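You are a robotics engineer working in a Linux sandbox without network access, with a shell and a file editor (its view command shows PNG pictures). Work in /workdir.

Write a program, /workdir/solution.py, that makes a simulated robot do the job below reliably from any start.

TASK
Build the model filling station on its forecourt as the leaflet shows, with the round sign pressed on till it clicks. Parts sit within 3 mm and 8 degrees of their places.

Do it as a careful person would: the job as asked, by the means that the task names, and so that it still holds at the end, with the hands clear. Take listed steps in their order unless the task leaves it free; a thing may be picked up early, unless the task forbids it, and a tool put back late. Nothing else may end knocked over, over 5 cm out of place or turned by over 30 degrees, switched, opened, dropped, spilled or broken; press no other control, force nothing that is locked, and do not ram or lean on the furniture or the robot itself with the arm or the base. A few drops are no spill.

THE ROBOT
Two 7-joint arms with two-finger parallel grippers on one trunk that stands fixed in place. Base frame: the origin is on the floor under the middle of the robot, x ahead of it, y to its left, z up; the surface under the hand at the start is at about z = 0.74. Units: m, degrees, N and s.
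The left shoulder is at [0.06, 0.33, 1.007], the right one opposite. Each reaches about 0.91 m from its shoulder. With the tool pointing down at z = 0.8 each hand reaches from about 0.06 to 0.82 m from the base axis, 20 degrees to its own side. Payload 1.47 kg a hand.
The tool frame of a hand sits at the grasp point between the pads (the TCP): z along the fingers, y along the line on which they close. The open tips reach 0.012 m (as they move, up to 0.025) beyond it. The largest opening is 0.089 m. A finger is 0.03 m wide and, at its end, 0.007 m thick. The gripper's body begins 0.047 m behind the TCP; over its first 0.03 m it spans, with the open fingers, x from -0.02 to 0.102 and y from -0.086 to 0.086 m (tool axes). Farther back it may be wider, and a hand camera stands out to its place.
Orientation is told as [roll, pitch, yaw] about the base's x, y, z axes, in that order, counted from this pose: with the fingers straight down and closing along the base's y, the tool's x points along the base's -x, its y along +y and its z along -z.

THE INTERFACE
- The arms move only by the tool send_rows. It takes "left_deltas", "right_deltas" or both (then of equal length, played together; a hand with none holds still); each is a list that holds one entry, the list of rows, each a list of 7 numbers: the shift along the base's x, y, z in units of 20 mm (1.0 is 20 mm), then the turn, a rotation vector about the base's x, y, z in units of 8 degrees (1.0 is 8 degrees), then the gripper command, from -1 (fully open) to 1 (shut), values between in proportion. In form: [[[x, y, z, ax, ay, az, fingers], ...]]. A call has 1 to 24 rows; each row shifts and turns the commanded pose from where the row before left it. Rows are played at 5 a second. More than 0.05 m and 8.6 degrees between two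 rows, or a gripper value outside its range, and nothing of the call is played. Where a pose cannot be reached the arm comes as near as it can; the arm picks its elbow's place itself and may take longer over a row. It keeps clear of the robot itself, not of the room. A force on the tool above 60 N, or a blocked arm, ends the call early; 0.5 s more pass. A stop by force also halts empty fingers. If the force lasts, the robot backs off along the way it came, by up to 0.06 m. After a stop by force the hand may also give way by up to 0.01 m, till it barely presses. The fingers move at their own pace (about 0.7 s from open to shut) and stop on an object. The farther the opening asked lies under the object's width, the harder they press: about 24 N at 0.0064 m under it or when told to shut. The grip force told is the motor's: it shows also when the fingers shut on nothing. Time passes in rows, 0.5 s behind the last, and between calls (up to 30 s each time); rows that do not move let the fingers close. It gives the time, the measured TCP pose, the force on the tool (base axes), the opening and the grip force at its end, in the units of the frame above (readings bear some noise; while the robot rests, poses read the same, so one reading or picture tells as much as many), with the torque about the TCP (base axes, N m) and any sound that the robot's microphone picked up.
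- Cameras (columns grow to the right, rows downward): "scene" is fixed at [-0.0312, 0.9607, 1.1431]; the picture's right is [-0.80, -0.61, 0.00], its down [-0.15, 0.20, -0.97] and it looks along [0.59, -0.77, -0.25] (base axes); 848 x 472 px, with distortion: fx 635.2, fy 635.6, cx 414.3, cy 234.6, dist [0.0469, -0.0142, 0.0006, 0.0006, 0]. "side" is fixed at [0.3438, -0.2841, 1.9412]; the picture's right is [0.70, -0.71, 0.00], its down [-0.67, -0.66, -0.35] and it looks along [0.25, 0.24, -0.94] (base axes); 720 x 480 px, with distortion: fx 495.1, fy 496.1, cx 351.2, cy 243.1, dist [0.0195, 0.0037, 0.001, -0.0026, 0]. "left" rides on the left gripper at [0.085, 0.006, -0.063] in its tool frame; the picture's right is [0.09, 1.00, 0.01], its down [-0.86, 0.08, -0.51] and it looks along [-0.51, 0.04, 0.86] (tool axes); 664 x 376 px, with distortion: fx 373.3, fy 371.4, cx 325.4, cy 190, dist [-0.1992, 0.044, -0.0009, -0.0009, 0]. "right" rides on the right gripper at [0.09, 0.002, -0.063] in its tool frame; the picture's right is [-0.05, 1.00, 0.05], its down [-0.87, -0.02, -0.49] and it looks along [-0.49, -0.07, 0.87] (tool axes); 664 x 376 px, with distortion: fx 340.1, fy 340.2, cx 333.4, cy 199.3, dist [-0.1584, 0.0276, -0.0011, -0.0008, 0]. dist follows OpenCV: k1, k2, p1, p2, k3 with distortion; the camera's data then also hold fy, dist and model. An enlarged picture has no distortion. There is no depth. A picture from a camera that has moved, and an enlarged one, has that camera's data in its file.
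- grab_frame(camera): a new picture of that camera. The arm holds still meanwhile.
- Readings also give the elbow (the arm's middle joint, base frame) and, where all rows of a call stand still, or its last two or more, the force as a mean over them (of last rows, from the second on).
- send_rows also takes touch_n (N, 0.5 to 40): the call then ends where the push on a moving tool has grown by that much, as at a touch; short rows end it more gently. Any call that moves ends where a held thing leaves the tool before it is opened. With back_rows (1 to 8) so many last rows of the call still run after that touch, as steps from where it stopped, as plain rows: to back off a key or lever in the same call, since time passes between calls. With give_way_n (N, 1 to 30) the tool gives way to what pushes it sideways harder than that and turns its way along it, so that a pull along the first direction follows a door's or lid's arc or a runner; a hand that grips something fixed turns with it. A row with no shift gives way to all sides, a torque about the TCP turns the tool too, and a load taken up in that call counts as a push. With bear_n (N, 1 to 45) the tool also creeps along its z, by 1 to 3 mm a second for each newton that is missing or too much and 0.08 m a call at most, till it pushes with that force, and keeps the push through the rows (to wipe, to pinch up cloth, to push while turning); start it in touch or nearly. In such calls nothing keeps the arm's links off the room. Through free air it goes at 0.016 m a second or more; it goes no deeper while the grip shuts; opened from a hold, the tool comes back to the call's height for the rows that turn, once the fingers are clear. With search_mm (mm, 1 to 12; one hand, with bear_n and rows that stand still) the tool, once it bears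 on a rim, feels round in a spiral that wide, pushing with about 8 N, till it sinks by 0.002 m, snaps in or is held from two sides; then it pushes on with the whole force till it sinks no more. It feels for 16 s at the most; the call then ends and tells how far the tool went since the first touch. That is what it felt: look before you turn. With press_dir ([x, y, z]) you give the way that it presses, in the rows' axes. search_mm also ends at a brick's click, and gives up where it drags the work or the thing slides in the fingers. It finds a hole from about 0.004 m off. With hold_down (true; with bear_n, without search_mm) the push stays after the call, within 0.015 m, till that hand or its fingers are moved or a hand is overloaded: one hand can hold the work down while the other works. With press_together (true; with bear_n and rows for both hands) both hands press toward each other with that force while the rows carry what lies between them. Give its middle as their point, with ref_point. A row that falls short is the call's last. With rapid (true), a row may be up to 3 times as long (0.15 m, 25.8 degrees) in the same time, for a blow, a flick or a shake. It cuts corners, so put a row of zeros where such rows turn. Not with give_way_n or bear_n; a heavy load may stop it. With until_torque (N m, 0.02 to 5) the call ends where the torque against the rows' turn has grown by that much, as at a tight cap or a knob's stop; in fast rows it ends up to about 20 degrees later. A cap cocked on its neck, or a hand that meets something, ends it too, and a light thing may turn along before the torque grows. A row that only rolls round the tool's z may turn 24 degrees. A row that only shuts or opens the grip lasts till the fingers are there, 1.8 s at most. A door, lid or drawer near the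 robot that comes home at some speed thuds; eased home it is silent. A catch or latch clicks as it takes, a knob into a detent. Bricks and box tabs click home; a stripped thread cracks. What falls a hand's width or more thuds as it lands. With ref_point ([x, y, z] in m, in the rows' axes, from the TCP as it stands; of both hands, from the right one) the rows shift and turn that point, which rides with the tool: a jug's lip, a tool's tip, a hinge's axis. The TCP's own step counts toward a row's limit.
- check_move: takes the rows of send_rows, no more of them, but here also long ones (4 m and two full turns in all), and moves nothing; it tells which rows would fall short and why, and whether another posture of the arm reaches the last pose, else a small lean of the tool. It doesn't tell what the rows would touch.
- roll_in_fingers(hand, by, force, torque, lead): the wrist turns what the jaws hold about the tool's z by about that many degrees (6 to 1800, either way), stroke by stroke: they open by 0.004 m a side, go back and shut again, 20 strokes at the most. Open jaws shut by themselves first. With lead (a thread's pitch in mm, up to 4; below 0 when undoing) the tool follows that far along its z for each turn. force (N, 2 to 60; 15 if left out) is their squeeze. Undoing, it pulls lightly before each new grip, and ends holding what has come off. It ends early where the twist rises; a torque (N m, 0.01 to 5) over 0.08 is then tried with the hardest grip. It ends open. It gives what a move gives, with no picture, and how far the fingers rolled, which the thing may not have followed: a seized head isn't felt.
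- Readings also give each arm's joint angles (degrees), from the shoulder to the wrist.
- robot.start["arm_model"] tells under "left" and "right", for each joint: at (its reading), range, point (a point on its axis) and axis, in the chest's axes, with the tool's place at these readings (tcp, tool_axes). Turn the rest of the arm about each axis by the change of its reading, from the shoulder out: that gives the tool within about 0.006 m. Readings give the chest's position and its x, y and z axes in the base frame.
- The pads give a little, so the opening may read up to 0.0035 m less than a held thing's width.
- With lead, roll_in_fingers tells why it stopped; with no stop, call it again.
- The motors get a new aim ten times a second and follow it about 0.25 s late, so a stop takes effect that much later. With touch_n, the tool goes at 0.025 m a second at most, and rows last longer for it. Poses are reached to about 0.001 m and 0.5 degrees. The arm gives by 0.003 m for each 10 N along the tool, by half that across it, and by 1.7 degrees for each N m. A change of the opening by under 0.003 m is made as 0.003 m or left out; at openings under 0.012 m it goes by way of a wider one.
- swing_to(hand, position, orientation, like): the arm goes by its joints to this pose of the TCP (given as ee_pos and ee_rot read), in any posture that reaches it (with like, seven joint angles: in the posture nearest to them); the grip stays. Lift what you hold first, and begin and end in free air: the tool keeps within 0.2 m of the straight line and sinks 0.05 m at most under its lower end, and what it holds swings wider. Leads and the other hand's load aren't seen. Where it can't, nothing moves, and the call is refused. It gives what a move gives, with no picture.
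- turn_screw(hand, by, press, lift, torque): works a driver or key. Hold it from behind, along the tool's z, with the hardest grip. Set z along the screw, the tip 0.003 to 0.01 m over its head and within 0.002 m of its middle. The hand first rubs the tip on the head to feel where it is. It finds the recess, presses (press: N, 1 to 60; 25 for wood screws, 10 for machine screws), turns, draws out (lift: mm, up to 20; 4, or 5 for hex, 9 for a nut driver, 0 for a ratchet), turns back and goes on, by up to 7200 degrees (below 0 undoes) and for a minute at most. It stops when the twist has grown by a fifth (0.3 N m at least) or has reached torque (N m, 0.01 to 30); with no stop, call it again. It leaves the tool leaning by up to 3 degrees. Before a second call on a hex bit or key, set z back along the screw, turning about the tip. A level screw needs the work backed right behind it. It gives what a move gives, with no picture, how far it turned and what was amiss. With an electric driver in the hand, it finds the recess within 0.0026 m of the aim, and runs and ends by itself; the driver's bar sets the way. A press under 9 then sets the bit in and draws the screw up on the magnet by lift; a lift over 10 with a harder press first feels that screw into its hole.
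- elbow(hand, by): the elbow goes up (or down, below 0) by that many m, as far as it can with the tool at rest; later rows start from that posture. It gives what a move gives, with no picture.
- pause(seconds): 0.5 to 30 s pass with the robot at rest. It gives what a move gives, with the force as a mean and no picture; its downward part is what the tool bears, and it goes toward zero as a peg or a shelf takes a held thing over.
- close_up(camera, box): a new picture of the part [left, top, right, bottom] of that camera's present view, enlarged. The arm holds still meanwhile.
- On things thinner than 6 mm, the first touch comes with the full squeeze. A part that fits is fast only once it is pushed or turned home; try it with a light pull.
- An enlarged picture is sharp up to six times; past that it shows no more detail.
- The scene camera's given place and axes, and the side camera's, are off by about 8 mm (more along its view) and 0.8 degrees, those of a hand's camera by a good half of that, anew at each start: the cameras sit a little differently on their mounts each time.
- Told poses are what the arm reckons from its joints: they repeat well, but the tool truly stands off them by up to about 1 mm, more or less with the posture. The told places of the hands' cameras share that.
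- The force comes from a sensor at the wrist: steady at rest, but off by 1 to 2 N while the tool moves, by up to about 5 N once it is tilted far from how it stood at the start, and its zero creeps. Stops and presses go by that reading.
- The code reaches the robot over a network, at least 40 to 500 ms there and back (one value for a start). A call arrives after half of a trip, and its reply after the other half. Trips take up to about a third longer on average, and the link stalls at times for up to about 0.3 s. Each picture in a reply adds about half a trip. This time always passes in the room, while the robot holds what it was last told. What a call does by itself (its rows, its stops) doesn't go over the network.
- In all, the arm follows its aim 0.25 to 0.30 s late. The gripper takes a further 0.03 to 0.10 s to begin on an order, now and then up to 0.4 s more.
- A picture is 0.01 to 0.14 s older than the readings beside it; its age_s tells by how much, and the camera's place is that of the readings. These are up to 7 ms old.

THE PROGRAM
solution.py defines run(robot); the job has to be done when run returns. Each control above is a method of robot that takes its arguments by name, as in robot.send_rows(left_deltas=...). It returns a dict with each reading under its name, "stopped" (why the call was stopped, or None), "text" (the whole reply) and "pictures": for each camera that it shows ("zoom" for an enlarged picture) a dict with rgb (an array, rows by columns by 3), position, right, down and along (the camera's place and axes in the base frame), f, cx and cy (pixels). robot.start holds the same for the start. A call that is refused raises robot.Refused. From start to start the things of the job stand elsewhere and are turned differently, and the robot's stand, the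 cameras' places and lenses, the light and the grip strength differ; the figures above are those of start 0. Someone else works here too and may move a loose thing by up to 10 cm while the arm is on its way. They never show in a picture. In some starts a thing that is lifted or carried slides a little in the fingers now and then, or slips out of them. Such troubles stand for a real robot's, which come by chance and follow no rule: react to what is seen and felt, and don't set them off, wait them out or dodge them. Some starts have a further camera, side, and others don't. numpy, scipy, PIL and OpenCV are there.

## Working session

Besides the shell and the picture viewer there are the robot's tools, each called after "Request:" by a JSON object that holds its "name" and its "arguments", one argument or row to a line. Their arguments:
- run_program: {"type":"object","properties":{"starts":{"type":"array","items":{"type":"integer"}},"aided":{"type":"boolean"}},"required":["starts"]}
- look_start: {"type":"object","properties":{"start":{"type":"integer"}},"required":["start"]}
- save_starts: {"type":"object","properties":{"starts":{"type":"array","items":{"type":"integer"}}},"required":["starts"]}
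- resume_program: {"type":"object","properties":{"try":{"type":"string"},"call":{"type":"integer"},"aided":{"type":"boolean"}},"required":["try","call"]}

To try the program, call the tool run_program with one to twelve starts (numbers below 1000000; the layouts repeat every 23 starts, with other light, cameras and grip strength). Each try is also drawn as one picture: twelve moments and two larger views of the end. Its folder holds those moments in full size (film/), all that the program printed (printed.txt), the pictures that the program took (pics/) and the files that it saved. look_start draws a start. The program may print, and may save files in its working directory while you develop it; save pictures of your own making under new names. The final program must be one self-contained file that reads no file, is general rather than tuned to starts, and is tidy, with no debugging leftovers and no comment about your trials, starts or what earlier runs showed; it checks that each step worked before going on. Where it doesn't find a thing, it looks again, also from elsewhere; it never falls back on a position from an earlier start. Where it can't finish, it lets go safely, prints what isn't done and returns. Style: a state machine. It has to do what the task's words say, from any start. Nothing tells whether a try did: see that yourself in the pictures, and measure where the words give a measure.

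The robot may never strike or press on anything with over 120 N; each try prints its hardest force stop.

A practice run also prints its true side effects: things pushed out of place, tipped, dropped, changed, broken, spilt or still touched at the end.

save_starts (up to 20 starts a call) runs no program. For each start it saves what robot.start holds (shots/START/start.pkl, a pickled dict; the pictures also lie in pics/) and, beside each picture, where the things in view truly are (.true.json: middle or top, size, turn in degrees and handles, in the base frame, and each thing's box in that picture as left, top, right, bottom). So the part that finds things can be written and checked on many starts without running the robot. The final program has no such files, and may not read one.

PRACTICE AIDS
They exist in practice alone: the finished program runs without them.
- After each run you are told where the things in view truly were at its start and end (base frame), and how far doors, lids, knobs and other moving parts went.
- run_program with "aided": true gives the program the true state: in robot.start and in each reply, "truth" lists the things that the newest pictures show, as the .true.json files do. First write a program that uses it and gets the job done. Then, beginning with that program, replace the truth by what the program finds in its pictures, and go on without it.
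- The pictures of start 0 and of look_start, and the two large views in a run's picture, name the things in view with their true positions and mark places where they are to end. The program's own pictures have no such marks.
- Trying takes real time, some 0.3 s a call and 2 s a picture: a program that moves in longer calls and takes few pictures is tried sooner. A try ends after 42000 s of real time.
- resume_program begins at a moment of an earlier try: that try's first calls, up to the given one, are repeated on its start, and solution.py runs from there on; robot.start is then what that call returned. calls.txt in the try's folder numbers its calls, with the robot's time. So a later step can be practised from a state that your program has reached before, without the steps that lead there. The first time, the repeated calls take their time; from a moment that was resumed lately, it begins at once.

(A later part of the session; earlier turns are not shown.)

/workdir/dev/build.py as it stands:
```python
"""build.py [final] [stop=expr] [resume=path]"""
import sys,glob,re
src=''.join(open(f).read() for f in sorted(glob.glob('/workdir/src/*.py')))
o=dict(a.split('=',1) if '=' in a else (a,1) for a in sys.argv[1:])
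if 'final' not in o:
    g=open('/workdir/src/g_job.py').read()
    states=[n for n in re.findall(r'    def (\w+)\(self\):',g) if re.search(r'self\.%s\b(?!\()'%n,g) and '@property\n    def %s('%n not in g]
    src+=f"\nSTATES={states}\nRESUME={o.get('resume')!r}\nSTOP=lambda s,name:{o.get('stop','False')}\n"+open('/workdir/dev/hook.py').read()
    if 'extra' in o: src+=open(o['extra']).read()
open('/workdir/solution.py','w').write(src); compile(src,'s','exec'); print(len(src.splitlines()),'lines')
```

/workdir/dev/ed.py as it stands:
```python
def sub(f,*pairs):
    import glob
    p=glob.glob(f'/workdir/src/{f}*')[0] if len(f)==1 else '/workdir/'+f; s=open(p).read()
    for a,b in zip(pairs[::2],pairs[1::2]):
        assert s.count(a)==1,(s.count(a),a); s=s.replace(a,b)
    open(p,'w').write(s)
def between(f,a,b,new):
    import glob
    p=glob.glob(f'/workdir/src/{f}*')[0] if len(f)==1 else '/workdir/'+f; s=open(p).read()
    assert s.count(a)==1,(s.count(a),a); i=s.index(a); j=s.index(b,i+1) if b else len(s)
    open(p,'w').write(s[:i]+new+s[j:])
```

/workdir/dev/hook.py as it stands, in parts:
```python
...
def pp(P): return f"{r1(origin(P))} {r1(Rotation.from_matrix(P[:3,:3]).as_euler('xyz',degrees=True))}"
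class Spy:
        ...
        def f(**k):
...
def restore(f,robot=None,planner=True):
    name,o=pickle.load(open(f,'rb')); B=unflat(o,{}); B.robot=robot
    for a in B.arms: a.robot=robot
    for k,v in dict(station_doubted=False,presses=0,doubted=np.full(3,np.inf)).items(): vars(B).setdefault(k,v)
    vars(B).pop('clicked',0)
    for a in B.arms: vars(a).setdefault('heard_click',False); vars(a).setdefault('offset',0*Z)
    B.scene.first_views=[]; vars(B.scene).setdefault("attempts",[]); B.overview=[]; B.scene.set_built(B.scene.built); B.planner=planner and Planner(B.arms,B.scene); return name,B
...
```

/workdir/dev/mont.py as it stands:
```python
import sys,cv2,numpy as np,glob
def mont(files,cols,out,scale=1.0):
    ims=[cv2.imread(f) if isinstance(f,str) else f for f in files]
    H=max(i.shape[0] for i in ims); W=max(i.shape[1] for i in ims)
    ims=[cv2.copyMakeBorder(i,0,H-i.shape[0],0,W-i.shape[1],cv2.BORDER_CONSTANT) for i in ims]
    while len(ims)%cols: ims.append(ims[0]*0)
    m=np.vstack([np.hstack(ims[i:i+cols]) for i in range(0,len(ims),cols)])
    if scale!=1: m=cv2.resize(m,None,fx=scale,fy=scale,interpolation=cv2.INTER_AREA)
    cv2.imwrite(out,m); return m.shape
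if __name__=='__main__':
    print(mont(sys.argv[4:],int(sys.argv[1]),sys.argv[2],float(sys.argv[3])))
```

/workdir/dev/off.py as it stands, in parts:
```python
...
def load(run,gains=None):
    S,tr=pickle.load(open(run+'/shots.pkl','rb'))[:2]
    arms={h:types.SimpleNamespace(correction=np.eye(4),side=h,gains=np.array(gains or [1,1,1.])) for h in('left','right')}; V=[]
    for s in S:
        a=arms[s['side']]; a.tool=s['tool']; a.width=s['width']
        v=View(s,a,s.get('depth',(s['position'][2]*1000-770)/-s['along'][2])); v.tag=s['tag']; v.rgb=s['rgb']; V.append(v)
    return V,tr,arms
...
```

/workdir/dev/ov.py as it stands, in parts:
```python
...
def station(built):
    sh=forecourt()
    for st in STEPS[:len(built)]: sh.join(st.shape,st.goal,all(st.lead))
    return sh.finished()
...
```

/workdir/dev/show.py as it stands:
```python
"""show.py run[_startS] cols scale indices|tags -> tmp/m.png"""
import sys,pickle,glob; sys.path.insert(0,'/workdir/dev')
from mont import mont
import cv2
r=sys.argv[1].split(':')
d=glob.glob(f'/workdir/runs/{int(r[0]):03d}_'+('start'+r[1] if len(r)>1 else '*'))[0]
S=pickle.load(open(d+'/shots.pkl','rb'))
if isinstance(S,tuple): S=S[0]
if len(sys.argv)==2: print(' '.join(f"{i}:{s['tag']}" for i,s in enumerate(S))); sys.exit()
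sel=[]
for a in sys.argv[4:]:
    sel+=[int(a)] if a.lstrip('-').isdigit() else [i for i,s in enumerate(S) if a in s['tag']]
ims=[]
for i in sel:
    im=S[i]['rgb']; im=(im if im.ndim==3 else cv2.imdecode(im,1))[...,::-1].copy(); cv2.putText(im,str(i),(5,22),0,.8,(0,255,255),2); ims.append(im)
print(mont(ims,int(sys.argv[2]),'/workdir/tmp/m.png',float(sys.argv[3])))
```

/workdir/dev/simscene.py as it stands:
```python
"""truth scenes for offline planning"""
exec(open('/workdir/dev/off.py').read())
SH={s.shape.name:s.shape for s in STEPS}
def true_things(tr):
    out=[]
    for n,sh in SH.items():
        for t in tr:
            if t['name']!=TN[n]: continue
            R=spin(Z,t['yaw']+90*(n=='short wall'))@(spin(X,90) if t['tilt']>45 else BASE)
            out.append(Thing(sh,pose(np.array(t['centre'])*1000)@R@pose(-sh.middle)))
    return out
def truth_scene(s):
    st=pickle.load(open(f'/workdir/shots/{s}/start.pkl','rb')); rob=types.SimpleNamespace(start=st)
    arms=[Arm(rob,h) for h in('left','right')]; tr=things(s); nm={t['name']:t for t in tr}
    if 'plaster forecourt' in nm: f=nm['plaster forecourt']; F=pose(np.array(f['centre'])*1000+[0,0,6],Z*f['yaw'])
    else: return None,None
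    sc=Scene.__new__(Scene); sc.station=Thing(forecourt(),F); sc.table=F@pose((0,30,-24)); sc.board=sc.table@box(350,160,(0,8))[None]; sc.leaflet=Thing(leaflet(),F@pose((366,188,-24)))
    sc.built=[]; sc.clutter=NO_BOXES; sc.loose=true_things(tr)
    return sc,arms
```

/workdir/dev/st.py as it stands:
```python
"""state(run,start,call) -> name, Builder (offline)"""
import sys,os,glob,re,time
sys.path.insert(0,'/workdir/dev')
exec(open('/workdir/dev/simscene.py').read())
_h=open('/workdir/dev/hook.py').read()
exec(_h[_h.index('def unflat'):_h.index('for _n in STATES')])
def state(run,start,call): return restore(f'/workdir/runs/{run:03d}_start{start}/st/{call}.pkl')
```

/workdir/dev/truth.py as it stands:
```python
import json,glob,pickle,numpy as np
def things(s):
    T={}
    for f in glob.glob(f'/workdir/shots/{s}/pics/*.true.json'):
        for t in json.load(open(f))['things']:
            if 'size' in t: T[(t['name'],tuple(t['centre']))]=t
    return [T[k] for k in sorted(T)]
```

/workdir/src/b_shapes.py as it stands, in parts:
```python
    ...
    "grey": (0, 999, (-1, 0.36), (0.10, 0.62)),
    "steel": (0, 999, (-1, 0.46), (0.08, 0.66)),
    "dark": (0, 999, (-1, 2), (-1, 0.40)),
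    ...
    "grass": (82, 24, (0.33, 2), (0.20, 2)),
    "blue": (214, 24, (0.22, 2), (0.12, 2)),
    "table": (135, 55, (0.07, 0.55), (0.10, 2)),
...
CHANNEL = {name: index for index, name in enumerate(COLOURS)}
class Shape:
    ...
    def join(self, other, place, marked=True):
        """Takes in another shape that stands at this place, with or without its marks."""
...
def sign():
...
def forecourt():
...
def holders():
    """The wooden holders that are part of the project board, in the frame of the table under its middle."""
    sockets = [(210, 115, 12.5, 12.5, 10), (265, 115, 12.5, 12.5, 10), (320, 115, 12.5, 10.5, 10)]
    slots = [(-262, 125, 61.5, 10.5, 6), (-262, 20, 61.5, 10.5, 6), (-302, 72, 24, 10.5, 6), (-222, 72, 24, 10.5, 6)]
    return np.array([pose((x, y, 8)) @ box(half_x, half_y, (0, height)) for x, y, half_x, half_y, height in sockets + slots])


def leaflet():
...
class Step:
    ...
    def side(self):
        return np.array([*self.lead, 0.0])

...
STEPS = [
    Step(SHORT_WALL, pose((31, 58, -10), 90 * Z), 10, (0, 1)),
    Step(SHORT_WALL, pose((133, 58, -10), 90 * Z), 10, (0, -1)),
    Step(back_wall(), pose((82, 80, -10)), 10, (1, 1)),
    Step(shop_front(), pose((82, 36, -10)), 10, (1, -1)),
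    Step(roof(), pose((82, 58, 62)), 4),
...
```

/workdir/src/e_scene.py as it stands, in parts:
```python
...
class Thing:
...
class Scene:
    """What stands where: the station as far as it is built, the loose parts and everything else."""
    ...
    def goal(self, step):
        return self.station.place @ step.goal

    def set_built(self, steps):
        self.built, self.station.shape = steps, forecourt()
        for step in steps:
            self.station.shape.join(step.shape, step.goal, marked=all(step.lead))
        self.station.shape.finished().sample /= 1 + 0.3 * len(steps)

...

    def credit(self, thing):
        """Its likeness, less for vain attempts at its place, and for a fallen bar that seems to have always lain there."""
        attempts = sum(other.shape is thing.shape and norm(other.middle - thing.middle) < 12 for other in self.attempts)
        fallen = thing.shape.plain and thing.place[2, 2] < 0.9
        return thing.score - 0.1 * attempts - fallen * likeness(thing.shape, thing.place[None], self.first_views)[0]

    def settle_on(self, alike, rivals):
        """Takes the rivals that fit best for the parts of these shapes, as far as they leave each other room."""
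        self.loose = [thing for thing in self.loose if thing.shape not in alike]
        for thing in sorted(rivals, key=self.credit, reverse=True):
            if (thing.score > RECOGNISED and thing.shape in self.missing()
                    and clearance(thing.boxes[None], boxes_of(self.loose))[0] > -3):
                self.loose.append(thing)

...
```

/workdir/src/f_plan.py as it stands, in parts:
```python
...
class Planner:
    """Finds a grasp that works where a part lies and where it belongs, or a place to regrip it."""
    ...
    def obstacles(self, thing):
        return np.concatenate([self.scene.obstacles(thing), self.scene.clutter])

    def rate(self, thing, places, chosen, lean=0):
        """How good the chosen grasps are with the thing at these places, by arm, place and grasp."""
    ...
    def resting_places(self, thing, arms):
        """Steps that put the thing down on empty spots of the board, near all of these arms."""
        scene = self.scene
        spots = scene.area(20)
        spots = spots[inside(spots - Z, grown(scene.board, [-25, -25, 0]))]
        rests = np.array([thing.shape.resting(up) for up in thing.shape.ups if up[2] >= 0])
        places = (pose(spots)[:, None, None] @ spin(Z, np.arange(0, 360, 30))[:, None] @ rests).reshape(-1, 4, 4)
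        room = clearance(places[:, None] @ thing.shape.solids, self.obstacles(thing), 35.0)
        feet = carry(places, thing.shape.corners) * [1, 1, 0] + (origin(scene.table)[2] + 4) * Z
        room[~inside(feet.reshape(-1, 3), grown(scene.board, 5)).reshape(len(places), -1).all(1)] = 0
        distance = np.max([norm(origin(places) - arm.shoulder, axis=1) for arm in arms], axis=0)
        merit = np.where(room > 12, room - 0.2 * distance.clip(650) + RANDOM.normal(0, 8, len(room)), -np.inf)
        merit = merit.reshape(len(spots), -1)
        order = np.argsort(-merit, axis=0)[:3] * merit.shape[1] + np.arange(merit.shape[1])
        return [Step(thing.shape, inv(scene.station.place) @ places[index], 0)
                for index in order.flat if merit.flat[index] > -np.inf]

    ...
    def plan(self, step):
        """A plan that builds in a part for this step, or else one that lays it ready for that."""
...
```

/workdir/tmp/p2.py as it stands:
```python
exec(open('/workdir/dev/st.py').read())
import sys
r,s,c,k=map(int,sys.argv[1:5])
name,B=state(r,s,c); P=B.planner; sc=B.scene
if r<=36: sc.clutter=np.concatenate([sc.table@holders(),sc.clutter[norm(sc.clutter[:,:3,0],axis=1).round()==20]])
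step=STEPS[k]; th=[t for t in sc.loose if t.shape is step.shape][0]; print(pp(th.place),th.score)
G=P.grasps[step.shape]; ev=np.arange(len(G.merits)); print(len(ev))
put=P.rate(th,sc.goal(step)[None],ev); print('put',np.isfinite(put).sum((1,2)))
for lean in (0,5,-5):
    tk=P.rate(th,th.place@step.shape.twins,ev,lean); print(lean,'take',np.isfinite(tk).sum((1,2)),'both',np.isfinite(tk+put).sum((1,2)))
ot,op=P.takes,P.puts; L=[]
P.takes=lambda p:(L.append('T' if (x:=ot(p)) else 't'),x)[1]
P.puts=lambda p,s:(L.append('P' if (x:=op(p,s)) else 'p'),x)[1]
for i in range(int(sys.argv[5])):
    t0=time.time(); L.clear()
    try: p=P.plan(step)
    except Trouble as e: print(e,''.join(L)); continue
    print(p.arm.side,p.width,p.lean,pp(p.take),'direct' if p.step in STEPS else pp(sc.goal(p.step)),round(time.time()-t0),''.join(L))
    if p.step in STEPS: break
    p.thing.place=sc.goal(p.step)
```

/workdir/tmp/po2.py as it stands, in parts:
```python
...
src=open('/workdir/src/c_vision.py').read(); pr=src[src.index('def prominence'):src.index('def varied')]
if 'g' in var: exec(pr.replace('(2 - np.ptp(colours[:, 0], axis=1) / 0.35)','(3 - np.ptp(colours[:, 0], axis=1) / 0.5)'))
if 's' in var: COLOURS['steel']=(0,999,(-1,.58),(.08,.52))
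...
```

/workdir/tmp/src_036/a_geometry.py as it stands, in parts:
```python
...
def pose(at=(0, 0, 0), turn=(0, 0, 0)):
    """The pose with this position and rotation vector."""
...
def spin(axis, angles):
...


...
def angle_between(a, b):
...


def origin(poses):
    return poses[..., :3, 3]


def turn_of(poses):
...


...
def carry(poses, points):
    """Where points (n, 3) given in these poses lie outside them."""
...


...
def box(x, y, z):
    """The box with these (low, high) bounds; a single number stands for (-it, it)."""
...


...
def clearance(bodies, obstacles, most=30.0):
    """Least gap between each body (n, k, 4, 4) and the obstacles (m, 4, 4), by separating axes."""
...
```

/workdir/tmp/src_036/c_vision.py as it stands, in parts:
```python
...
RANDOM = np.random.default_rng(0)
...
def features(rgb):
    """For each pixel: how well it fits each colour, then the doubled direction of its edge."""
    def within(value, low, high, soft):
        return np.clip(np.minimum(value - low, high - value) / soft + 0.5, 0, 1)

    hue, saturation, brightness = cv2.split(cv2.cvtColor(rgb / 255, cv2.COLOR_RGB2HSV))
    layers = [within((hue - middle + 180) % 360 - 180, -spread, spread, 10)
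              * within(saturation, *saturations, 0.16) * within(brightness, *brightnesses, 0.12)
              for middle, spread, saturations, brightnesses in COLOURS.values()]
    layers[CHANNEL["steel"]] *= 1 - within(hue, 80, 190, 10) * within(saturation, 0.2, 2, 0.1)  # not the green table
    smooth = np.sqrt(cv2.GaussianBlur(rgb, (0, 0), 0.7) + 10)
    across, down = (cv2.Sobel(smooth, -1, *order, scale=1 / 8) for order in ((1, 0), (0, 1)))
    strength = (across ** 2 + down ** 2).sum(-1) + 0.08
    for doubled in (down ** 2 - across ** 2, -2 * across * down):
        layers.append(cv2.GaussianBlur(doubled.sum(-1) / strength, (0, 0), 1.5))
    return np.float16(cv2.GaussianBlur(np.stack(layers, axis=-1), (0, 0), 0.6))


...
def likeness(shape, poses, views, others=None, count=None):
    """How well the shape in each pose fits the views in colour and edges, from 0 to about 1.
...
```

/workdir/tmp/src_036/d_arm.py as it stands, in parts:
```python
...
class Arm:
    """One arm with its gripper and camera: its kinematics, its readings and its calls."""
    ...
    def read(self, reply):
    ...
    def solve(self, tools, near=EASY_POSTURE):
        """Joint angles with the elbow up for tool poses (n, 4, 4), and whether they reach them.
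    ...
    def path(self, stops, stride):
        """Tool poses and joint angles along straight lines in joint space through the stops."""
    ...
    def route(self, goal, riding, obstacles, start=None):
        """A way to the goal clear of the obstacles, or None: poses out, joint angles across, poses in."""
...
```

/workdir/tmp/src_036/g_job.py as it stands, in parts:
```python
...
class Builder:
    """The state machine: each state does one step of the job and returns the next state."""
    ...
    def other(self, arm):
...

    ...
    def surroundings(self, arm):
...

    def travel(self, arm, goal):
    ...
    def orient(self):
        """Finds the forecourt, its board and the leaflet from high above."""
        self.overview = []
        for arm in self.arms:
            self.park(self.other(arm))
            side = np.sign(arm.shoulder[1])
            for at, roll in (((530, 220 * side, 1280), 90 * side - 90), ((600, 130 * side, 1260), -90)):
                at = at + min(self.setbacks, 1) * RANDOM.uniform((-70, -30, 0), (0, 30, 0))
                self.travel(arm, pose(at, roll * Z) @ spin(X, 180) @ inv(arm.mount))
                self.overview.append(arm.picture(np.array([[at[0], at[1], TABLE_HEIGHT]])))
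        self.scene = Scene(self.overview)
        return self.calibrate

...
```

```bash
cd /workdir && python3 - <<'E'
exec(open('dev/ed.py').read())
sub('b','"steel": (0, 999, (-1, 0.46), (0.08, 0.66))','"steel": (0, 999, (-1, 0.58), (0.08, 0.62))','"blue": (214, 24, (0.22, 2), (0.12, 2)),','"board": (214, 24, (0.22, 2), (0.48, 2)),')
sub('c','''within(saturation, 0.2, 2, 0.1)  # not the green table
''','''within(saturation, 0.2, 2, 0.1)  # not the green table
    layers[CHANNEL["steel"]] *= 1 - layers[CHANNEL["board"]]
''','(2 - np.ptp(colours[:, 0], axis=1) / 0.35)','(3 - np.ptp(colours[:, 0], axis=1) / 0.5)')
E
grep -n '"blue"' src/*; export OMP_NUM_THREADS=1 OPENBLAS_NUM_THREADS=1; python3 tmp/po2.py a &
cat > tmp/p3.py <<'E'
exec(open('/workdir/dev/st.py').read())
name,B=state(36,65,543); P=B.planner; sc=B.scene
sc.clutter=np.concatenate([sc.table@holders(),sc.clutter[norm(sc.clutter[:,:3,0],axis=1).round()==20]])
step=STEPS[9]; th=[t for t in sc.loose if t.shape is step.shape][0]
G=P.grasps[step.shape]; ev=np.arange(len(G.merits)); put=P.rate(th,sc.goal(step)[None],ev)
sec=np.argsort(-put.max((0,1))-G.merits)[:400:5]
R=P.resting_places(th,B.arms); pl=np.array([sc.goal(r) for r in R]); r=P.rate(th,pl,sec)
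for k,x in enumerate(R): print(pp(x.goal),np.isfinite(r[:,k]).sum(1),clearance((pl[k]@th.shape.solids)[None],P.obstacles(th),45.).round())
c=sc.clutter[7:]; print(sorted(set(map(tuple,carry(inv(sc.station.place),origin(c))[:,:2].round().astype(int).tolist())),key=lambda p:abs(p[1]-190)+abs(p[0])/5)[:30])
E
python3 tmp/p3.py; wait
```

```text
[219.9 -30.  -16.1] [  0.    0.  -83.3] [4 0] [27.]
[185.8  50.7  10.9] [ 90.    0.  -83.3] [0 0] [18.]
[239.9 -30.  -16.1] [  0.    0.  -53.3] [2 0] [22.]
[204.7  73.5  10.9] [ 90.    0.  -53.3] [0 0] [19.]
[259.9 -30.  -16.1] [  0.    0.  -23.3] [1 0] [28.]
[-37.8 155.4  10.9] [ 90.    0.  -23.3] [0 0] [19.]
[ 19.9 149.9 -16.1] [0.  0.  6.7] [0 0] [19.]
[ 19.2 155.9  10.9] [90.   0.   6.7] [0 0] [40.]
[259.9  10.  -16.1] [ 0.   0.  36.7] [0 0] [31.]
[256.3 -25.2  10.9] [90.   0.  36.7] [0 0] [44.]
[279.9 -30.  -16.1] [ 0.   0.  66.7] [0 0] [42.]
[294.4  32.3  10.9] [90.   0.  66.7] [0 0] [30.]
[239.9 -30.  -16.1] [ 0.   0.  96.7] [0 0] [29.]
[173.9  29.3  10.9] [90.   0.  96.7] [0 0] [16.]
[279.9 -30.  -16.1] [  0.    0.  126.7] [0 0] [31.]
[275.1 -33.6  10.9] [ 90.    0.  126.7] [0 0] [37.]
[259.9  10.  -16.1] [  0.    0.  156.7] [2 0] [26.]
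[-42.5 144.4  10.9] [ 90.   -0.  156.7] [0 0] [19.]
[ 19.9 149.9 -16.1] [   0.     0.  -173.3] [0 0] [19.]
[-19.4 144.   10.9] [  90.     0.  -173.3] [0 0] [38.]
[259.9 -10.  -16.1] [   0.     0.  -143.3] [5 0] [31.]
[-276.5  -54.9   10.9] [  90.     0.  -143.3] [0 0] [38.]
[239.9 -50.  -16.1] [   0.     0.  -113.3] [3 0] [38.]
[285.4 -52.4  10.9] [  90.     0.  -113.3] [0 0] [45.]
[259.9 -30.  -16.1] [  0.    0.  -83.3] [2 0] [32.]
[185.8  30.7  10.9] [ 90.    0.  -83.3] [0 0] [16.]
[259.9 -50.  -16.1] [  0.    0.  -53.3] [1 0] [42.]
[224.7  53.5  10.9] [ 90.    0.  -53.3] [0 0] [15.]
[-260.1  -50.1  -16.1] [  0.    0.  -23.3] [0 5] [28.]
[-57.8 155.4  10.9] [ 90.    0.  -23.3] [0 0] [19.]
[-80.1 149.9 -16.1] [0.  0.  6.7] [4 4] [13.]
[-40.8 155.9  10.9] [90.   0.   6.7] [0 0] [35.]
[259.9 -10.  -16.1] [ 0.   0.  36.7] [0 0] [31.]
[276.3  14.8  10.9] [90.   0.  36.7] [0 0] [45.]
[279.9  10.  -16.1] [ 0.   0.  66.7] [0 0] [26.]
[274.4 -47.7  10.9] [90.   0.  66.7] [0 0] [45.]
[239.9 -50.  -16.1] [ 0.   0.  96.7] [0 0] [45.]
[173.9  49.3  10.9] [90.   0.  96.7] [0 0] [18.]
[239.9 -50.  -16.1] [  0.    0.  126.7] [0 0] [22.]
[235.1 -13.6  10.9] [ 90.    0.  126.7] [0 0] [37.]
[259.9 -30.  -16.1] [  0.    0.  156.7] [0 0] [28.]
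[-102.5  144.4   10.9] [ 90.   -0.  156.7] [0 0] [19.]
[ 39.9 149.9 -16.1] [   0.     0.  -173.3] [0 0] [19.]
[  0.6 144.   10.9] [  90.     0.  -173.3] [0 0] [40.]
[259.9  10.  -16.1] [   0.     0.  -143.3] [5 0] [31.]
[283.5  45.1  10.9] [  90.     0.  -143.3] [0 0] [33.]
[259.9 -10.  -16.1] [   0.     0.  -113.3] [5 0] [16.]
[285.4  27.6  10.9] [  90.     0.  -113.3] [0 0] [30.]
[199.9 -10.  -16.1] [  0.    0.  -83.3] [1 0] [14.]
[205.8 -49.3  10.9] [ 90.    0.  -83.3] [0 0] [35.]
[239.9 -50.  -16.1] [  0.    0.  -53.3] [1 0] [22.]
[244.7  -6.5  10.9] [ 90.    0.  -53.3] [0 0] [37.]
[-260.1  -70.1  -16.1] [  0.    0.  -23.3] [0 5] [28.]
[  2.2 155.4  10.9] [ 90.    0.  -23.3] [0 0] [12.]
[ 39.9 149.9 -16.1] [0.  0.  6.7] [0 0] [19.]
[-20.8 155.9  10.9] [90.   0.   6.7] [0 0] [38.]
[259.9 -30.  -16.1] [ 0.   0.  36.7] [0 0] [31.]
[256.3  14.8  10.9] [90.   0.  36.7] [0 0] [44.]
[239.9 -50.  -16.1] [ 0.   0.  66.7] [0 0] [38.]
[214.4 -47.7  10.9] [90.   0.  66.7] [0 0] [40.]
[219.9 -50.  -16.1] [ 0.   0.  96.7] [0 0] [34.]
[173.9  89.3  10.9] [90.   0.  96.7] [0 0] [16.]
[259.9 -30.  -16.1] [  0.    0.  126.7] [0 0] [27.]
[215.1  26.4  10.9] [ 90.    0.  126.7] [0 0] [18.]
[259.9 -50.  -16.1] [  0.    0.  156.7] [0 0] [28.]
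[-22.5 144.4  10.9] [ 90.   -0.  156.7] [0 0] [15.]
[-20.1 149.9 -16.1] [   0.     0.  -173.3] [0 0] [17.]
[ 20.6 124.   10.9] [  90.     0.  -173.3] [0 0] [20.]
[259.9  30.  -16.1] [   0.     0.  -143.3] [5 0] [20.]
[263.5  45.1  10.9] [  90.     0.  -143.3] [0 0] [25.]
[259.9 -50.  -16.1] [   0.     0.  -113.3] [3 0] [42.]
[265.4 -12.4  10.9] [  90.     0.  -113.3] [0 0] [37.]
[(0, 220), (-30, 220), (30, 220), (-60, 220), (0, 250), (30, 250), (-30, 250), (-60, 250), (60, 250), (-90, 250), (0, 280), (30, 280), (-30, 280), (60, 280), (-90, 280), (420, 160), (0, 310), (450, 160), (480, 160), (30, 310), (-30, 310), (-60, 310), (-90, 310), (420, 130), (-120, 310), (0, 340), (450, 130), (480, 130), (-30, 340), (510, 130)]
a 35#444 .52/.52/.31 41#558 .51/.56/.35 53#462 .45/.47/.25 52#472 .70/.69/.20 63#590 .61/.62/.45 47#519 .70/.69/.21 50#509 .76/.75/.16 50#543 .69/.61/.21 50#598 .82/.82/.32 50#610 .67/.68/.32 50#625 .67/.67/.22 50#642 .68/.69/.13 65#639 .52/.52/.23
```

```bash
cd /workdir && python3 - <<'E'
exec(open('dev/ed.py').read())
sub('f','np.argsort(-merit, axis=0)[:3]','np.argsort(-merit, axis=0)[:6]',
'''        places = (pose(spots)[:, None, None] @ spin(Z, np.arange(0, 360, 30))[:, None] @ rests).reshape(-1, 4, 4)
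''','''        turns = pose(turn=turn_of(scene.table)) @ spin(Z, np.arange(0, 360, 30))
        places = (pose(spots)[:, None, None] @ turns[:, None] @ rests).reshape(-1, 4, 4)
''')
between('e','    def credit(self, thing):','    def settle_on','''    def credit(self, thing):
        """Its likeness, less for vain attempts at its place, and for a fallen bar that may be just an edge of the room."""
        attempts = sum(other.shape is thing.shape and norm(other.middle - thing.middle) < 12 for other in self.attempts)
        doubt = 0
        if thing.shape.plain and thing.place[2, 2] < 0.9:
            aligned = np.abs(thing.place[:3, 2] @ self.table[:3, :2]).min() < 0.05
            doubt = max(0.7 * thing.score * aligned, likeness(thing.shape, thing.place[None], self.first_views)[0])
        return thing.score - 0.1 * attempts - doubt

''')
E
export OMP_NUM_THREADS=1 OPENBLAS_NUM_THREADS=1; for i in 1 2; do python3 tmp/p2.py 36 65 543 9 4 & done; wait; cat dev/ev.py; cat shots/50/pics/*left.true.json | head -c 600
```

```text
[730.9 235.9 741.7] [ 0.  0. 60.] 0.798633121966889
2718
put [  0 711]
0 take [214   0] both [0 0]
5 take [100   0] both [0 0]
-5 take [98  0] both [0 0]
left 54.0 0 [751.4 271.4 769.1] [180.   0.  60.] [552.2 -85.4 741.7] [ 0.   0.  83.3] 6 TP
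right 54.0 0 [ 547.  -129.8  769.9] [180.  -10.   83.3] direct 1 TP
[730.9 235.9 741.7] [ 0.  0. 60.] 0.798633121966889
2718
put [  0 711]
0 take [214   0] both [0 0]
5 take [100   0] both [0 0]
-5 take [98  0] both [0 0]
left 54.0 0 [751.4 271.4 769.1] [180.   0.  60.] [552.2 -85.4 741.7] [ 0.   0.  83.3] 6 TP
right 54.0 0 [ 547.  -129.8  769.9] [180.  -10.   83.3] direct 1 TP
"""ev.py runs... : offline survey evaluation"""
exec(open('/workdir/dev/simscene.py').read())
def setup(run):
    V,S,tr,calls,start=load2(run)
    F=trueF(tr); sc=Scene.__new__(Scene); sc.station=Thing(forecourt(),F); sc.built=[]; sc.loose=[]; sc.first_views=[]; sc.attempts=[]
    L=open(glob.glob('/workdir/runs/'+run)[0]+'/log.txt').read(); import re
    m=re.findall(r"cal \[.*'\] (\[.*?\]) (\[.*?\])",L)[-1]; sc.station.place=pose(eval(m[0]),eval(m[1]))
    sc.table=sc.station.place@pose((0,30,-24)); sc.board=sc.table@box(350,160,(0,8))[None]; sc.clutter=NO_BOXES; sc.leaflet=Thing(leaflet(),sc.station.place@pose((365,191,-24)))
    return sc,[V[i] for i,s in enumerate(S) if s['tag']=='survey'],tr,start
if __name__=='__main__':
  for run in sys.argv[1:]:
    sc,vs,tr,start=setup(run); t=time.time(); sc.review(vs); [sc.recheck(a,vs) for a in KINDS]; t1=time.time(); sc.map_clutter(vs,[])
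    out=[]
    for th in sc.loose:
        if th.shape.name in('taxi','shop front','long wall'):
            o=sc.obstacles(th); alt=[(th.shape,180)]*(th.shape.name!='long wall')+{'taxi':[],'shop front':[(SH['long wall'],0)],'long wall':[(SH['shop front'],0),(SH['shop front'],180)]}[th.shape.name]
            out.append(th.shape.name[0].upper()+' '.join(f"{max(sighted(s,th.place@pose((x,0,0),a*Z),vs,o).score for x in((0,-6,-11) if s.name=='taxi' else(0,)))-th.score:.2f}" for s,a in alt))
    for th in sc.loose:
        e=err(th.shape,th.place,tr); s=th.score
        out.append(f"{th.shape.name[:7]} {s:.2f}"+('' if e.startswith('ok') else ' '+e))
    print(run,f'{t1-t:.0f}s','|'.join(out),'MISSING' if sc.missing() else '',[s.name for s in sc.missing()] or '',len(sc.clutter))
{"time_s": 0.0, "things": [{"name": "shop front", "centre": [0.588, -0.257, 0.779], "size": [0.11, 0.008, 0.076], "yaw": -103.0, "tilt": 0, "foot_top_z": [0.741, 0.817]}, {"name": "long shop wall", "centre": [0.486, -0.233, 0.779], "size": [0.11, 0.008, 0.076], "yaw": -103.0, "tilt": 0, "foot_top_z": [0.741, 0.817]}, {"name": "short shop wall", "centre": [0.554, -0.286, 0.779], "size": [0.01, 0.035, 0.076], "yaw": 5.0, "tilt": 0, "foot_top_z": [0.741, 0.817]}, {"name": "short shop wall", "centre": [0.566, -0.197, 0.779], "size": [0.01, 0.035, 0.076], "yaw": -24.0, "tilt": 0, "foot_top_z": [0.7
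```

```bash
cd /workdir && cat > tmp/cnt.py <<'E'
exec(open('/workdir/dev/simscene.py').read())
import os
for s in sorted(map(int,os.listdir('shots'))):
    tr=things(s); nm={t['name']:t for t in tr}
    print(s,s%23,len(true_things(tr)),[k[:6] for k in ('plaster forecourt','blue project board','model filling station leaflet') if k in nm],end=' | ')
E
python3 tmp/cnt.py | sed "s/'//g"
```

```text
0 0 13 [plaste, blue p] | 1 1 13 [plaste] | 2 2 13 [plaste, blue p] | 3 3 13 [] | 4 4 13 [model ] | 5 5 13 [plaste, blue p] | 6 6 13 [plaste] | 7 7 13 [blue p, model ] | 8 8 13 [plaste, blue p, model ] | 9 9 13 [blue p, model ] | 10 10 13 [plaste, model ] | 11 11 13 [plaste] | 12 12 13 [] | 13 13 13 [plaste, blue p] | 14 14 13 [] | 15 15 13 [] | 16 16 13 [plaste, blue p] | 17 17 13 [plaste, blue p] | 18 18 13 [model ] | 19 19 13 [blue p, model ] | 20 20 13 [] | 21 21 13 [plaste, blue p] | 22 22 13 [blue p, model ] | 23 0 13 [plaste, blue p] | 25 2 13 [plaste, blue p, model ] | 27 4 13 [plaste, blue p, model ] | 33 10 13 [plaste, blue p, model ] | 46 0 13 [plaste, blue p] | 48 2 13 [plaste] | 50 4 13 [model ] | 56 10 13 [plaste, blue p] | 69 0 13 [plaste, blue p] | 71 2 13 [] | 102 10 13 [] | 140 2 13 [plaste] | 
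```

Request:
{"name": "save_starts", "arguments": {
  "starts": [2304,2307,2309,2318,2319,2322,2327,2330,2332,2341,2342,2345,2350,2353,2355,2364,2365,2368,2388,2391]
}}

```text
shots/2304: start.pkl, pics/000_scene.true.json, pics/000_right.true.json, pics/000_left.true.json, pics/000_side.true.json
shots/2307: start.pkl, pics/000_scene.true.json, pics/000_right.true.json, pics/000_left.true.json, pics/000_side.true.json
shots/2309: start.pkl, pics/000_scene.true.json, pics/000_right.true.json, pics/000_left.true.json, pics/000_side.true.json
shots/2318: start.pkl, pics/000_scene.true.json, pics/000_right.true.json, pics/000_left.true.json, pics/000_side.true.json
shots/2319: start.pkl, pics/000_scene.true.json, pics/000_right.true.json, pics/000_left.true.json, pics/000_side.true.json
shots/2322: start.pkl, pics/000_scene.true.json, pics/000_right.true.json, pics/000_left.true.json, pics/000_side.true.json
shots/2327: start.pkl, pics/000_scene.true.json, pics/000_right.true.json, pics/000_left.true.json, pics/000_side.true.json
shots/2330: start.pkl, pics/000_scene.true.json, pics/000_right.true.json, pics/000_left.true.json, pics/000_side.true.json
shots/2332: start.pkl, pics/000_scene.true.json, pics/000_right.true.json, pics/000_left.true.json, pics/000_side.true.json
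shots/2341: start.pkl, pics/000_scene.true.json, pics/000_right.true.json, pics/000_left.true.json, pics/000_side.true.json
shots/2342: start.pkl, pics/000_scene.true.json, pics/000_right.true.json, pics/000_left.true.json, pics/000_side.true.json
shots/2345: start.pkl, pics/000_scene.true.json, pics/000_right.true.json, pics/000_left.true.json, pics/000_side.true.json
shots/2350: start.pkl, pics/000_scene.true.json, pics/000_right.true.json, pics/000_left.true.json, pics/000_side.true.json
shots/2353: start.pkl, pics/000_scene.true.json, pics/000_right.true.json, pics/000_left.true.json, pics/000_side.true.json
shots/2355: start.pkl, pics/000_scene.true.json, pics/000_right.true.json, pics/000_left.true.json, pics/000_side.true.json
shots/2364: start.pkl, pics/000_scene.true.json, pics/000_right.true.json, pics/000_left.true.json, pics/000_side.true.json
shots/2365: start.pkl, pics/000_scene.true.json, pics/000_right.true.json, pics/000_left.true.json, pics/000_side.true.json
shots/2368: start.pkl, pics/000_scene.true.json, pics/000_right.true.json, pics/000_left.true.json, pics/000_side.true.json
shots/2388: start.pkl, pics/000_scene.true.json, pics/000_right.true.json, pics/000_left.true.json, pics/000_side.true.json
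shots/2391: start.pkl, pics/000_scene.true.json, pics/000_right.true.json, pics/000_left.true.json, pics/000_side.true.json
```

Request:
{"name": "save_starts", "arguments": {
  "starts": [2300,2301,2302,2303,2305,2306,2308,2310,2311,2312,2313,2314,2315,2316,2317,2320,2321,2373,2376,2378]
}}

```text
shots/2300: start.pkl, pics/000_scene.true.json, pics/000_right.true.json, pics/000_left.true.json, pics/000_side.true.json
shots/2301: start.pkl, pics/000_scene.true.json, pics/000_right.true.json, pics/000_left.true.json, pics/000_side.true.json
shots/2302: start.pkl, pics/000_scene.true.json, pics/000_right.true.json, pics/000_left.true.json, pics/000_side.true.json
shots/2303: start.pkl, pics/000_scene.true.json, pics/000_right.true.json, pics/000_left.true.json, pics/000_side.true.json
shots/2305: start.pkl, pics/000_scene.true.json, pics/000_right.true.json, pics/000_left.true.json, pics/000_side.true.json
shots/2306: start.pkl, pics/000_scene.true.json, pics/000_right.true.json, pics/000_left.true.json, pics/000_side.true.json
shots/2308: start.pkl, pics/000_scene.true.json, pics/000_right.true.json, pics/000_left.true.json, pics/000_side.true.json
shots/2310: start.pkl, pics/000_scene.true.json, pics/000_right.true.json, pics/000_left.true.json, pics/000_side.true.json
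shots/2311: start.pkl, pics/000_scene.true.json, pics/000_right.true.json, pics/000_left.true.json, pics/000_side.true.json
shots/2312: start.pkl, pics/000_scene.true.json, pics/000_right.true.json, pics/000_left.true.json, pics/000_side.true.json
shots/2313: start.pkl, pics/000_scene.true.json, pics/000_right.true.json, pics/000_left.true.json, pics/000_side.true.json
shots/2314: start.pkl, pics/000_scene.true.json, pics/000_right.true.json, pics/000_left.true.json, pics/000_side.true.json
shots/2315: start.pkl, pics/000_scene.true.json, pics/000_right.true.json, pics/000_left.true.json, pics/000_side.true.json
shots/2316: start.pkl, pics/000_scene.true.json, pics/000_right.true.json, pics/000_left.true.json, pics/000_side.true.json
shots/2317: start.pkl, pics/000_scene.true.json, pics/000_right.true.json, pics/000_left.true.json, pics/000_side.true.json
shots/2320: start.pkl, pics/000_scene.true.json, pics/000_right.true.json, pics/000_left.true.json, pics/000_side.true.json
shots/2321: start.pkl, pics/000_scene.true.json, pics/000_right.true.json, pics/000_left.true.json, pics/000_side.true.json
shots/2373: start.pkl, pics/000_scene.true.json, pics/000_right.true.json, pics/000_left.true.json, pics/000_side.true.json
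shots/2376: start.pkl, pics/000_scene.true.json, pics/000_right.true.json, pics/000_left.true.json, pics/000_side.true.json
shots/2378: start.pkl, pics/000_scene.true.json, pics/000_right.true.json, pics/000_left.true.json, pics/000_side.true.json
```

```bash
cd /workdir && cat > dev/mc.py <<'E'
"""mc.py starts... : plan whole job offline from saved starts"""
import sys; A=sys.argv[1:]
exec(open('/workdir/dev/st.py').read())
_,B0=restore('/workdir/runs/036_start65/st/543.pkl',planner=False)
HEAPS=inv(B0.scene.station.place)@B0.scene.clutter[norm(B0.scene.clutter[:,:3,0],axis=1).round()==20]
def scene_of(s):
    st=pickle.load(open(f'/workdir/shots/{s}/start.pkl','rb')); rob=types.SimpleNamespace(start=st)
    arms=[Arm(rob,h) for h in('left','right')]; tr=things(s); nm={t['name']:t for t in tr}
    for k,off in (('plaster forecourt',(0,0,-6)),('blue project board',(0,29.5,-14)),('model filling station leaflet',(366,285,108))):
        if k in nm: f=nm[k]; F=pose(np.array(f['centre'])*1000,Z*f['yaw'])@pose(-np.array(off)); break
    else: return None,None
    sc=Scene.__new__(Scene); sc.loose=true_things(tr); F[2,3]=np.median([origin(t.place)[2] for t in sc.loose if 'wall' in t.shape.name])+16
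    sc.station=Thing(forecourt(),F); sc.table=F@pose((0,30,-24)); sc.board=sc.table@box(350,160,(0,8))[None]; sc.leaflet=Thing(leaflet(),F@pose((366,188,-24)))
    sc.built=[]; sc.clutter=np.concatenate([sc.table@holders(),F@HEAPS])
    for a in arms: a.tool=a.home; a.joints=a.solve(a.home[None])[0][0]
    return sc,arms
if __name__=='__main__':
  for s in map(int,A):
    sc,arms=scene_of(s)
    if sc is None: continue
    P=Planner(arms,sc); out=[]; t0=time.time()
    for step in STEPS:
        for k in range(4):
            try: p=P.plan(step)
            except Trouble: out.append(step.shape.name[:6]+':FAIL'); th=[t for t in sc.loose if t.shape is step.shape][0]; break
            tl=lambda Q:round(angle_between((Q@p.grasp)[:3,2],-Z)); th=p.thing
            if p.lean or p.step is not step or (max(tl(th.place),tl(sc.goal(p.step)))>42 and not step.clicks): out.append(f"{step.shape.name[:4]}:{p.arm.side[0]}{p.width:.0f}/{tl(th.place)}/{tl(sc.goal(p.step))}"+(f"L{p.lean}" if p.lean else "")+('' if p.step is step else 'S'))
            if p.step is step: break
            th.place=sc.goal(p.step)
        sc.loose.remove(th); sc.set_built(sc.built+[step])
    print(s,s%23,f'{time.time()-t0:.0f}s',' '.join(out),flush=True)
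E
export OMP_NUM_THREADS=1 OPENBLAS_NUM_THREADS=1; ls shots | sort -n | awk '$1>2000 || $1%23==4|| $1%23==7|| $1%23==9|| $1%23==18|| $1%23==19|| $1%23==22' | xargs -P2 -n 6 python3 dev/mc.py > tmp/mc.out 2>&1; sort -k2,2n tmp/mc.out
```

```text
Still running in the background as job /tmp/bash_jobs.1000/eebe5c3444f7 (pid 7144).
```

```bash
cd /workdir && grep -n "picture\|!!\|== " runs/036_start47/log.txt | head -14 | tr '\n' ' '; python3 dev/show.py 36:47 2 0.8 0 1 2 3
```

```text
1:== unfold call 0 real 0 8:== orient call 6 real 9 11:   picture 0 left 13:   picture 1 left 17:   picture 2 right 20:   picture 3 right 21:!! Trouble('the leaflet is not to be seen') 22:== recover call 18 real 29 23:== orient call 18 real 29 27:   picture 4 left 29:   picture 5 left 33:   picture 6 right 36:   picture 7 right 37:== calibrate call 31 real 53 (603, 1062, 3)
```

View /workdir/tmp/m.png

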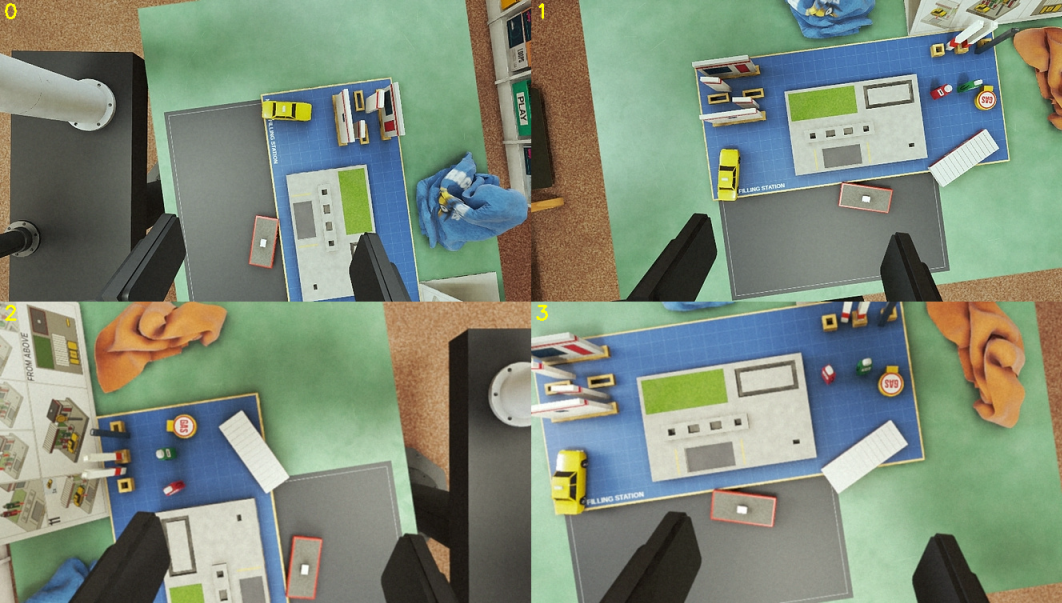

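```bash
cd /workdir && python3 - <<'E'
exec(open('dev/ed.py').read())
sub('g','''                at = at + min(self.setbacks, 1) * RANDOM.uniform((-70, -30, 0), (0, 30, 0))
                self.travel(arm, pose(at, roll * Z) @ spin(X, 180) @ inv(arm.mount))
''','''                shift, tilt = min(self.setbacks, 1) * RANDOM.uniform([(-70, -30, 0), (-6, -10, 0)], [(0, 30, 0), (6, 6, 0)])
                self.travel(arm, pose(at + shift, tilt - 8 * Y) @ spin(Z, roll) @ spin(X, 180) @ inv(arm.mount))
''')
E
cat > tmp/orr.py <<'E'
exec(open('/workdir/dev/simscene.py').read())
for s in (0,1,2,3,5,2300,2301,2302):
    st=pickle.load(open(f'/workdir/shots/{s}/start.pkl','rb')); B=Builder(types.SimpleNamespace(start=st)); o=[]
    for a in B.arms: a.tool=a.home; a.joints=a.solve(a.home[None])[0][0]
    for arm in B.arms:
        side=np.sign(arm.shoulder[1])
        for at, roll in (((530, 220 * side, 1280), 90 * side - 90), ((600, 130 * side, 1260), -90)):
            n=0
            for k in (1,1,1,1,0):
                shift, tilt = k * RANDOM.uniform([(-70, -30, 0), (-6, -10, 0)], [(0, 30, 0), (6, 6, 0)])
                T=pose(at + shift, tilt - 8 * Y) @ spin(Z, roll) @ spin(X, 180) @ inv(arm.mount); n+=arm.route(T,arm.riding,B.surroundings(arm)) is not None
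            o.append(f"{n} {arm.solve(T[None])[0][0][[3,5,6]].round()}")
    print(s,*o)
E
OMP_NUM_THREADS=1 python3 tmp/orr.py
```

```text
0 5 [ 70. 106. 114.] 5 [113.  45.  30.] 5 [ 62. 111. 115.] 5 [111.  49.  36.]
1 5 [ 70. 105. 115.] 5 [115.  41.  31.] 5 [ 71. 105. 116.] 5 [114.  42.  33.]
2 5 [ 59. 112. 116.] 5 [112.  49.  40.] 5 [ 69. 108. 117.] 5 [117.  38.  38.]
3 5 [ 66. 109. 117.] 5 [114.  45.  38.] 5 [ 70. 104. 117.] 5 [114.  45.  33.]
5 5 [ 62. 110. 118.] 5 [112.  45.  42.] 5 [ 71. 100. 118.] 5 [112.  46.  31.]
2300 5 [ 73. 100. 116.] 5 [114.  45.  27.] 5 [ 60. 112. 121.] 5 [114.  44.  49.]
2301 5 [ 61. 111. 116.] 5 [111.  50.  38.] 5 [ 69. 104. 119.] 5 [116.  40.  37.]
2302 5 [ 68. 106. 114.] 5 [111.  51.  28.] 5 [ 63. 109. 122.] 5 [113.  42.  46.]
```

```bash
cd /workdir && sort -k2,2n tmp/mc.out
```

```text
2300 0 33s long:l8/50/50 taxi:l42/0/0S taxi:l42/60/60L5
2301 1 35s long:l8/50/50 taxi:l42/0/0S taxi:l42/60/60L5
2303 3 27s shop:l8/10/10L5 taxi:l42/60/60
2304 4 33s red :l20/20/20L5 cano:l54/40/40L-5 pole:l12/20/20L-5 taxi:r42/60/60
2327 4 30s red :l20/20/20L-5 cano:l54/40/40L-5 pole:l12/20/20L-5 taxi:r42/60/60
2350 4 48s red :l20/20/20L-5 cano:l54/40/40L-5 pole:l8/0/0S sign:l44/45/60L5 taxi:r42/60/60
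2373 4 29s red :l20/20/20L-5 pole:l12/20/20L-5 taxi:r42/60/60
27 4 32s red :l20/20/20L5 cano:l54/40/40L-5 pole:l12/20/20L-5 taxi:r42/60/60
4 4 32s red :l20/20/20L5 cano:l54/40/40L-5 pole:l12/20/20L-5 taxi:r42/60/60
50 4 44s red :l20/20/20L-5 cano:l54/40/40L-5 pole:l8/0/0S sign:l44/45/60L5 taxi:r42/60/60
2305 5 37s shor:l8/50/50 long:l8/50/50 taxi:r42/10/10S taxi:l42/60/60
2307 7 32s cano:l54/50/50 taxi:r42/0/0S taxi:r42/60/60
2330 7 31s cano:l54/50/50 pole:r8/50/50 taxi:r42/0/0S taxi:r42/60/60
2353 7 30s cano:l54/50/50 taxi:r42/0/0S taxi:r42/60/60
2376 7 34s cano:l54/50/50 taxi:r42/0/0S taxi:r42/60/60
7 7 31s cano:l54/50/50 pole:r8/50/50 taxi:r42/0/0S taxi:r42/60/60
2309 9 36s taxi:r42/0/0S taxi:r42/60/60
2332 9 33s taxi:r42/0/0S taxi:r42/60/60
2355 9 35s taxi:r42/0/0S taxi:r42/60/60
2378 9 31s taxi:r42/0/0S taxi:r42/60/60
9 9 32s taxi:r42/0/0S taxi:r42/60/60
2310 10 24s long:l8/50/50 taxi:l42/60/60
2313 13 25s taxi:l42/60/60
2314 14 35s taxi:l42/0/0S taxi:l42/60/60
2315 15 37s shop:l8/10/10L5 taxi:r42/0/0S taxi:l42/60/60
2316 16 29s long:l8/40/40L5 taxi:l42/60/60L-5
2317 17 36s taxi:r42/0/0S taxi:l42/60/60
18 18 54s red :l14/10/10S taxi:r42/20/20L19S taxi:r42/60/60
2318 18 34s taxi:r42/30/30L12S taxi:r42/60/60
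2341 18 47s red :l14/0/0S taxi:r42/30/30L12S taxi:r42/60/60
2364 18 51s red :l14/0/0S taxi:r42/30/30L12S taxi:r42/60/60
19 19 50s cano:l54/20/20S cano:l54/10/10S taxi:r42/50/50S taxi:r42/0/0S taxi:r42/60/60
2319 19 39s taxi:r42/50/50S taxi:r42/0/0S taxi:r42/60/60
2342 19 52s cano:l54/20/20S cano:l54/10/10S taxi:r42/50/50S taxi:r42/0/0S taxi:r42/60/60
2365 19 51s cano:l54/20/20S cano:l54/20/20S cano:l54/0/0S taxi:r42/50/50S taxi:r42/0/0S taxi:r42/60/60
2388 19 51s cano:l54/20/20S cano:l54/0/0S cano:l54/0/0S taxi:r42/50/50S taxi:r42/0/0S taxi:r42/60/60
2320 20 35s taxi:l42/10/10S taxi:l42/60/60
22 22 37s sign:l44/2/2S taxi:r42/0/0L-12S taxi:r42/60/60
2322 22 37s sign:l44/2/2S taxi:r42/0/0L-12S taxi:r42/60/60
2345 22 36s sign:l44/2/2S taxi:r42/0/0L12S taxi:r42/60/60
2368 22 37s sign:l44/2/2S taxi:r42/0/0L-12S taxi:r42/60/60
2391 22 37s sign:l44/2/2S taxi:r42/0/0L-12S taxi:r42/60/60
```

```bash
cd /workdir && python3 dev/build.py "stop=s.setbacks>5"; python3 -c "
import sys; sys.path.insert(0,'dev')
from truth import things
for s in (50,2350,4,2304,27): print(s,[(t['centre'],t['yaw']) for t in things(s) if t['name'] in('sign pole','model taxi')])"
```

```text
2148 lines
50 [([0.849, -0.268, 0.75], 53.0), ([0.642, 0.327, 0.791], -101.0)]
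2350 [([0.849, -0.268, 0.75], 53.0), ([0.642, 0.327, 0.791], -101.0)]
4 [([0.849, -0.268, 0.75], 53.0), ([0.642, 0.327, 0.791], -101.0)]
2304 [([0.849, -0.268, 0.75], 53.0), ([0.642, 0.327, 0.791], -101.0)]
27 [([0.849, -0.268, 0.75], 53.0), ([0.642, 0.327, 0.791], -101.0)]
```

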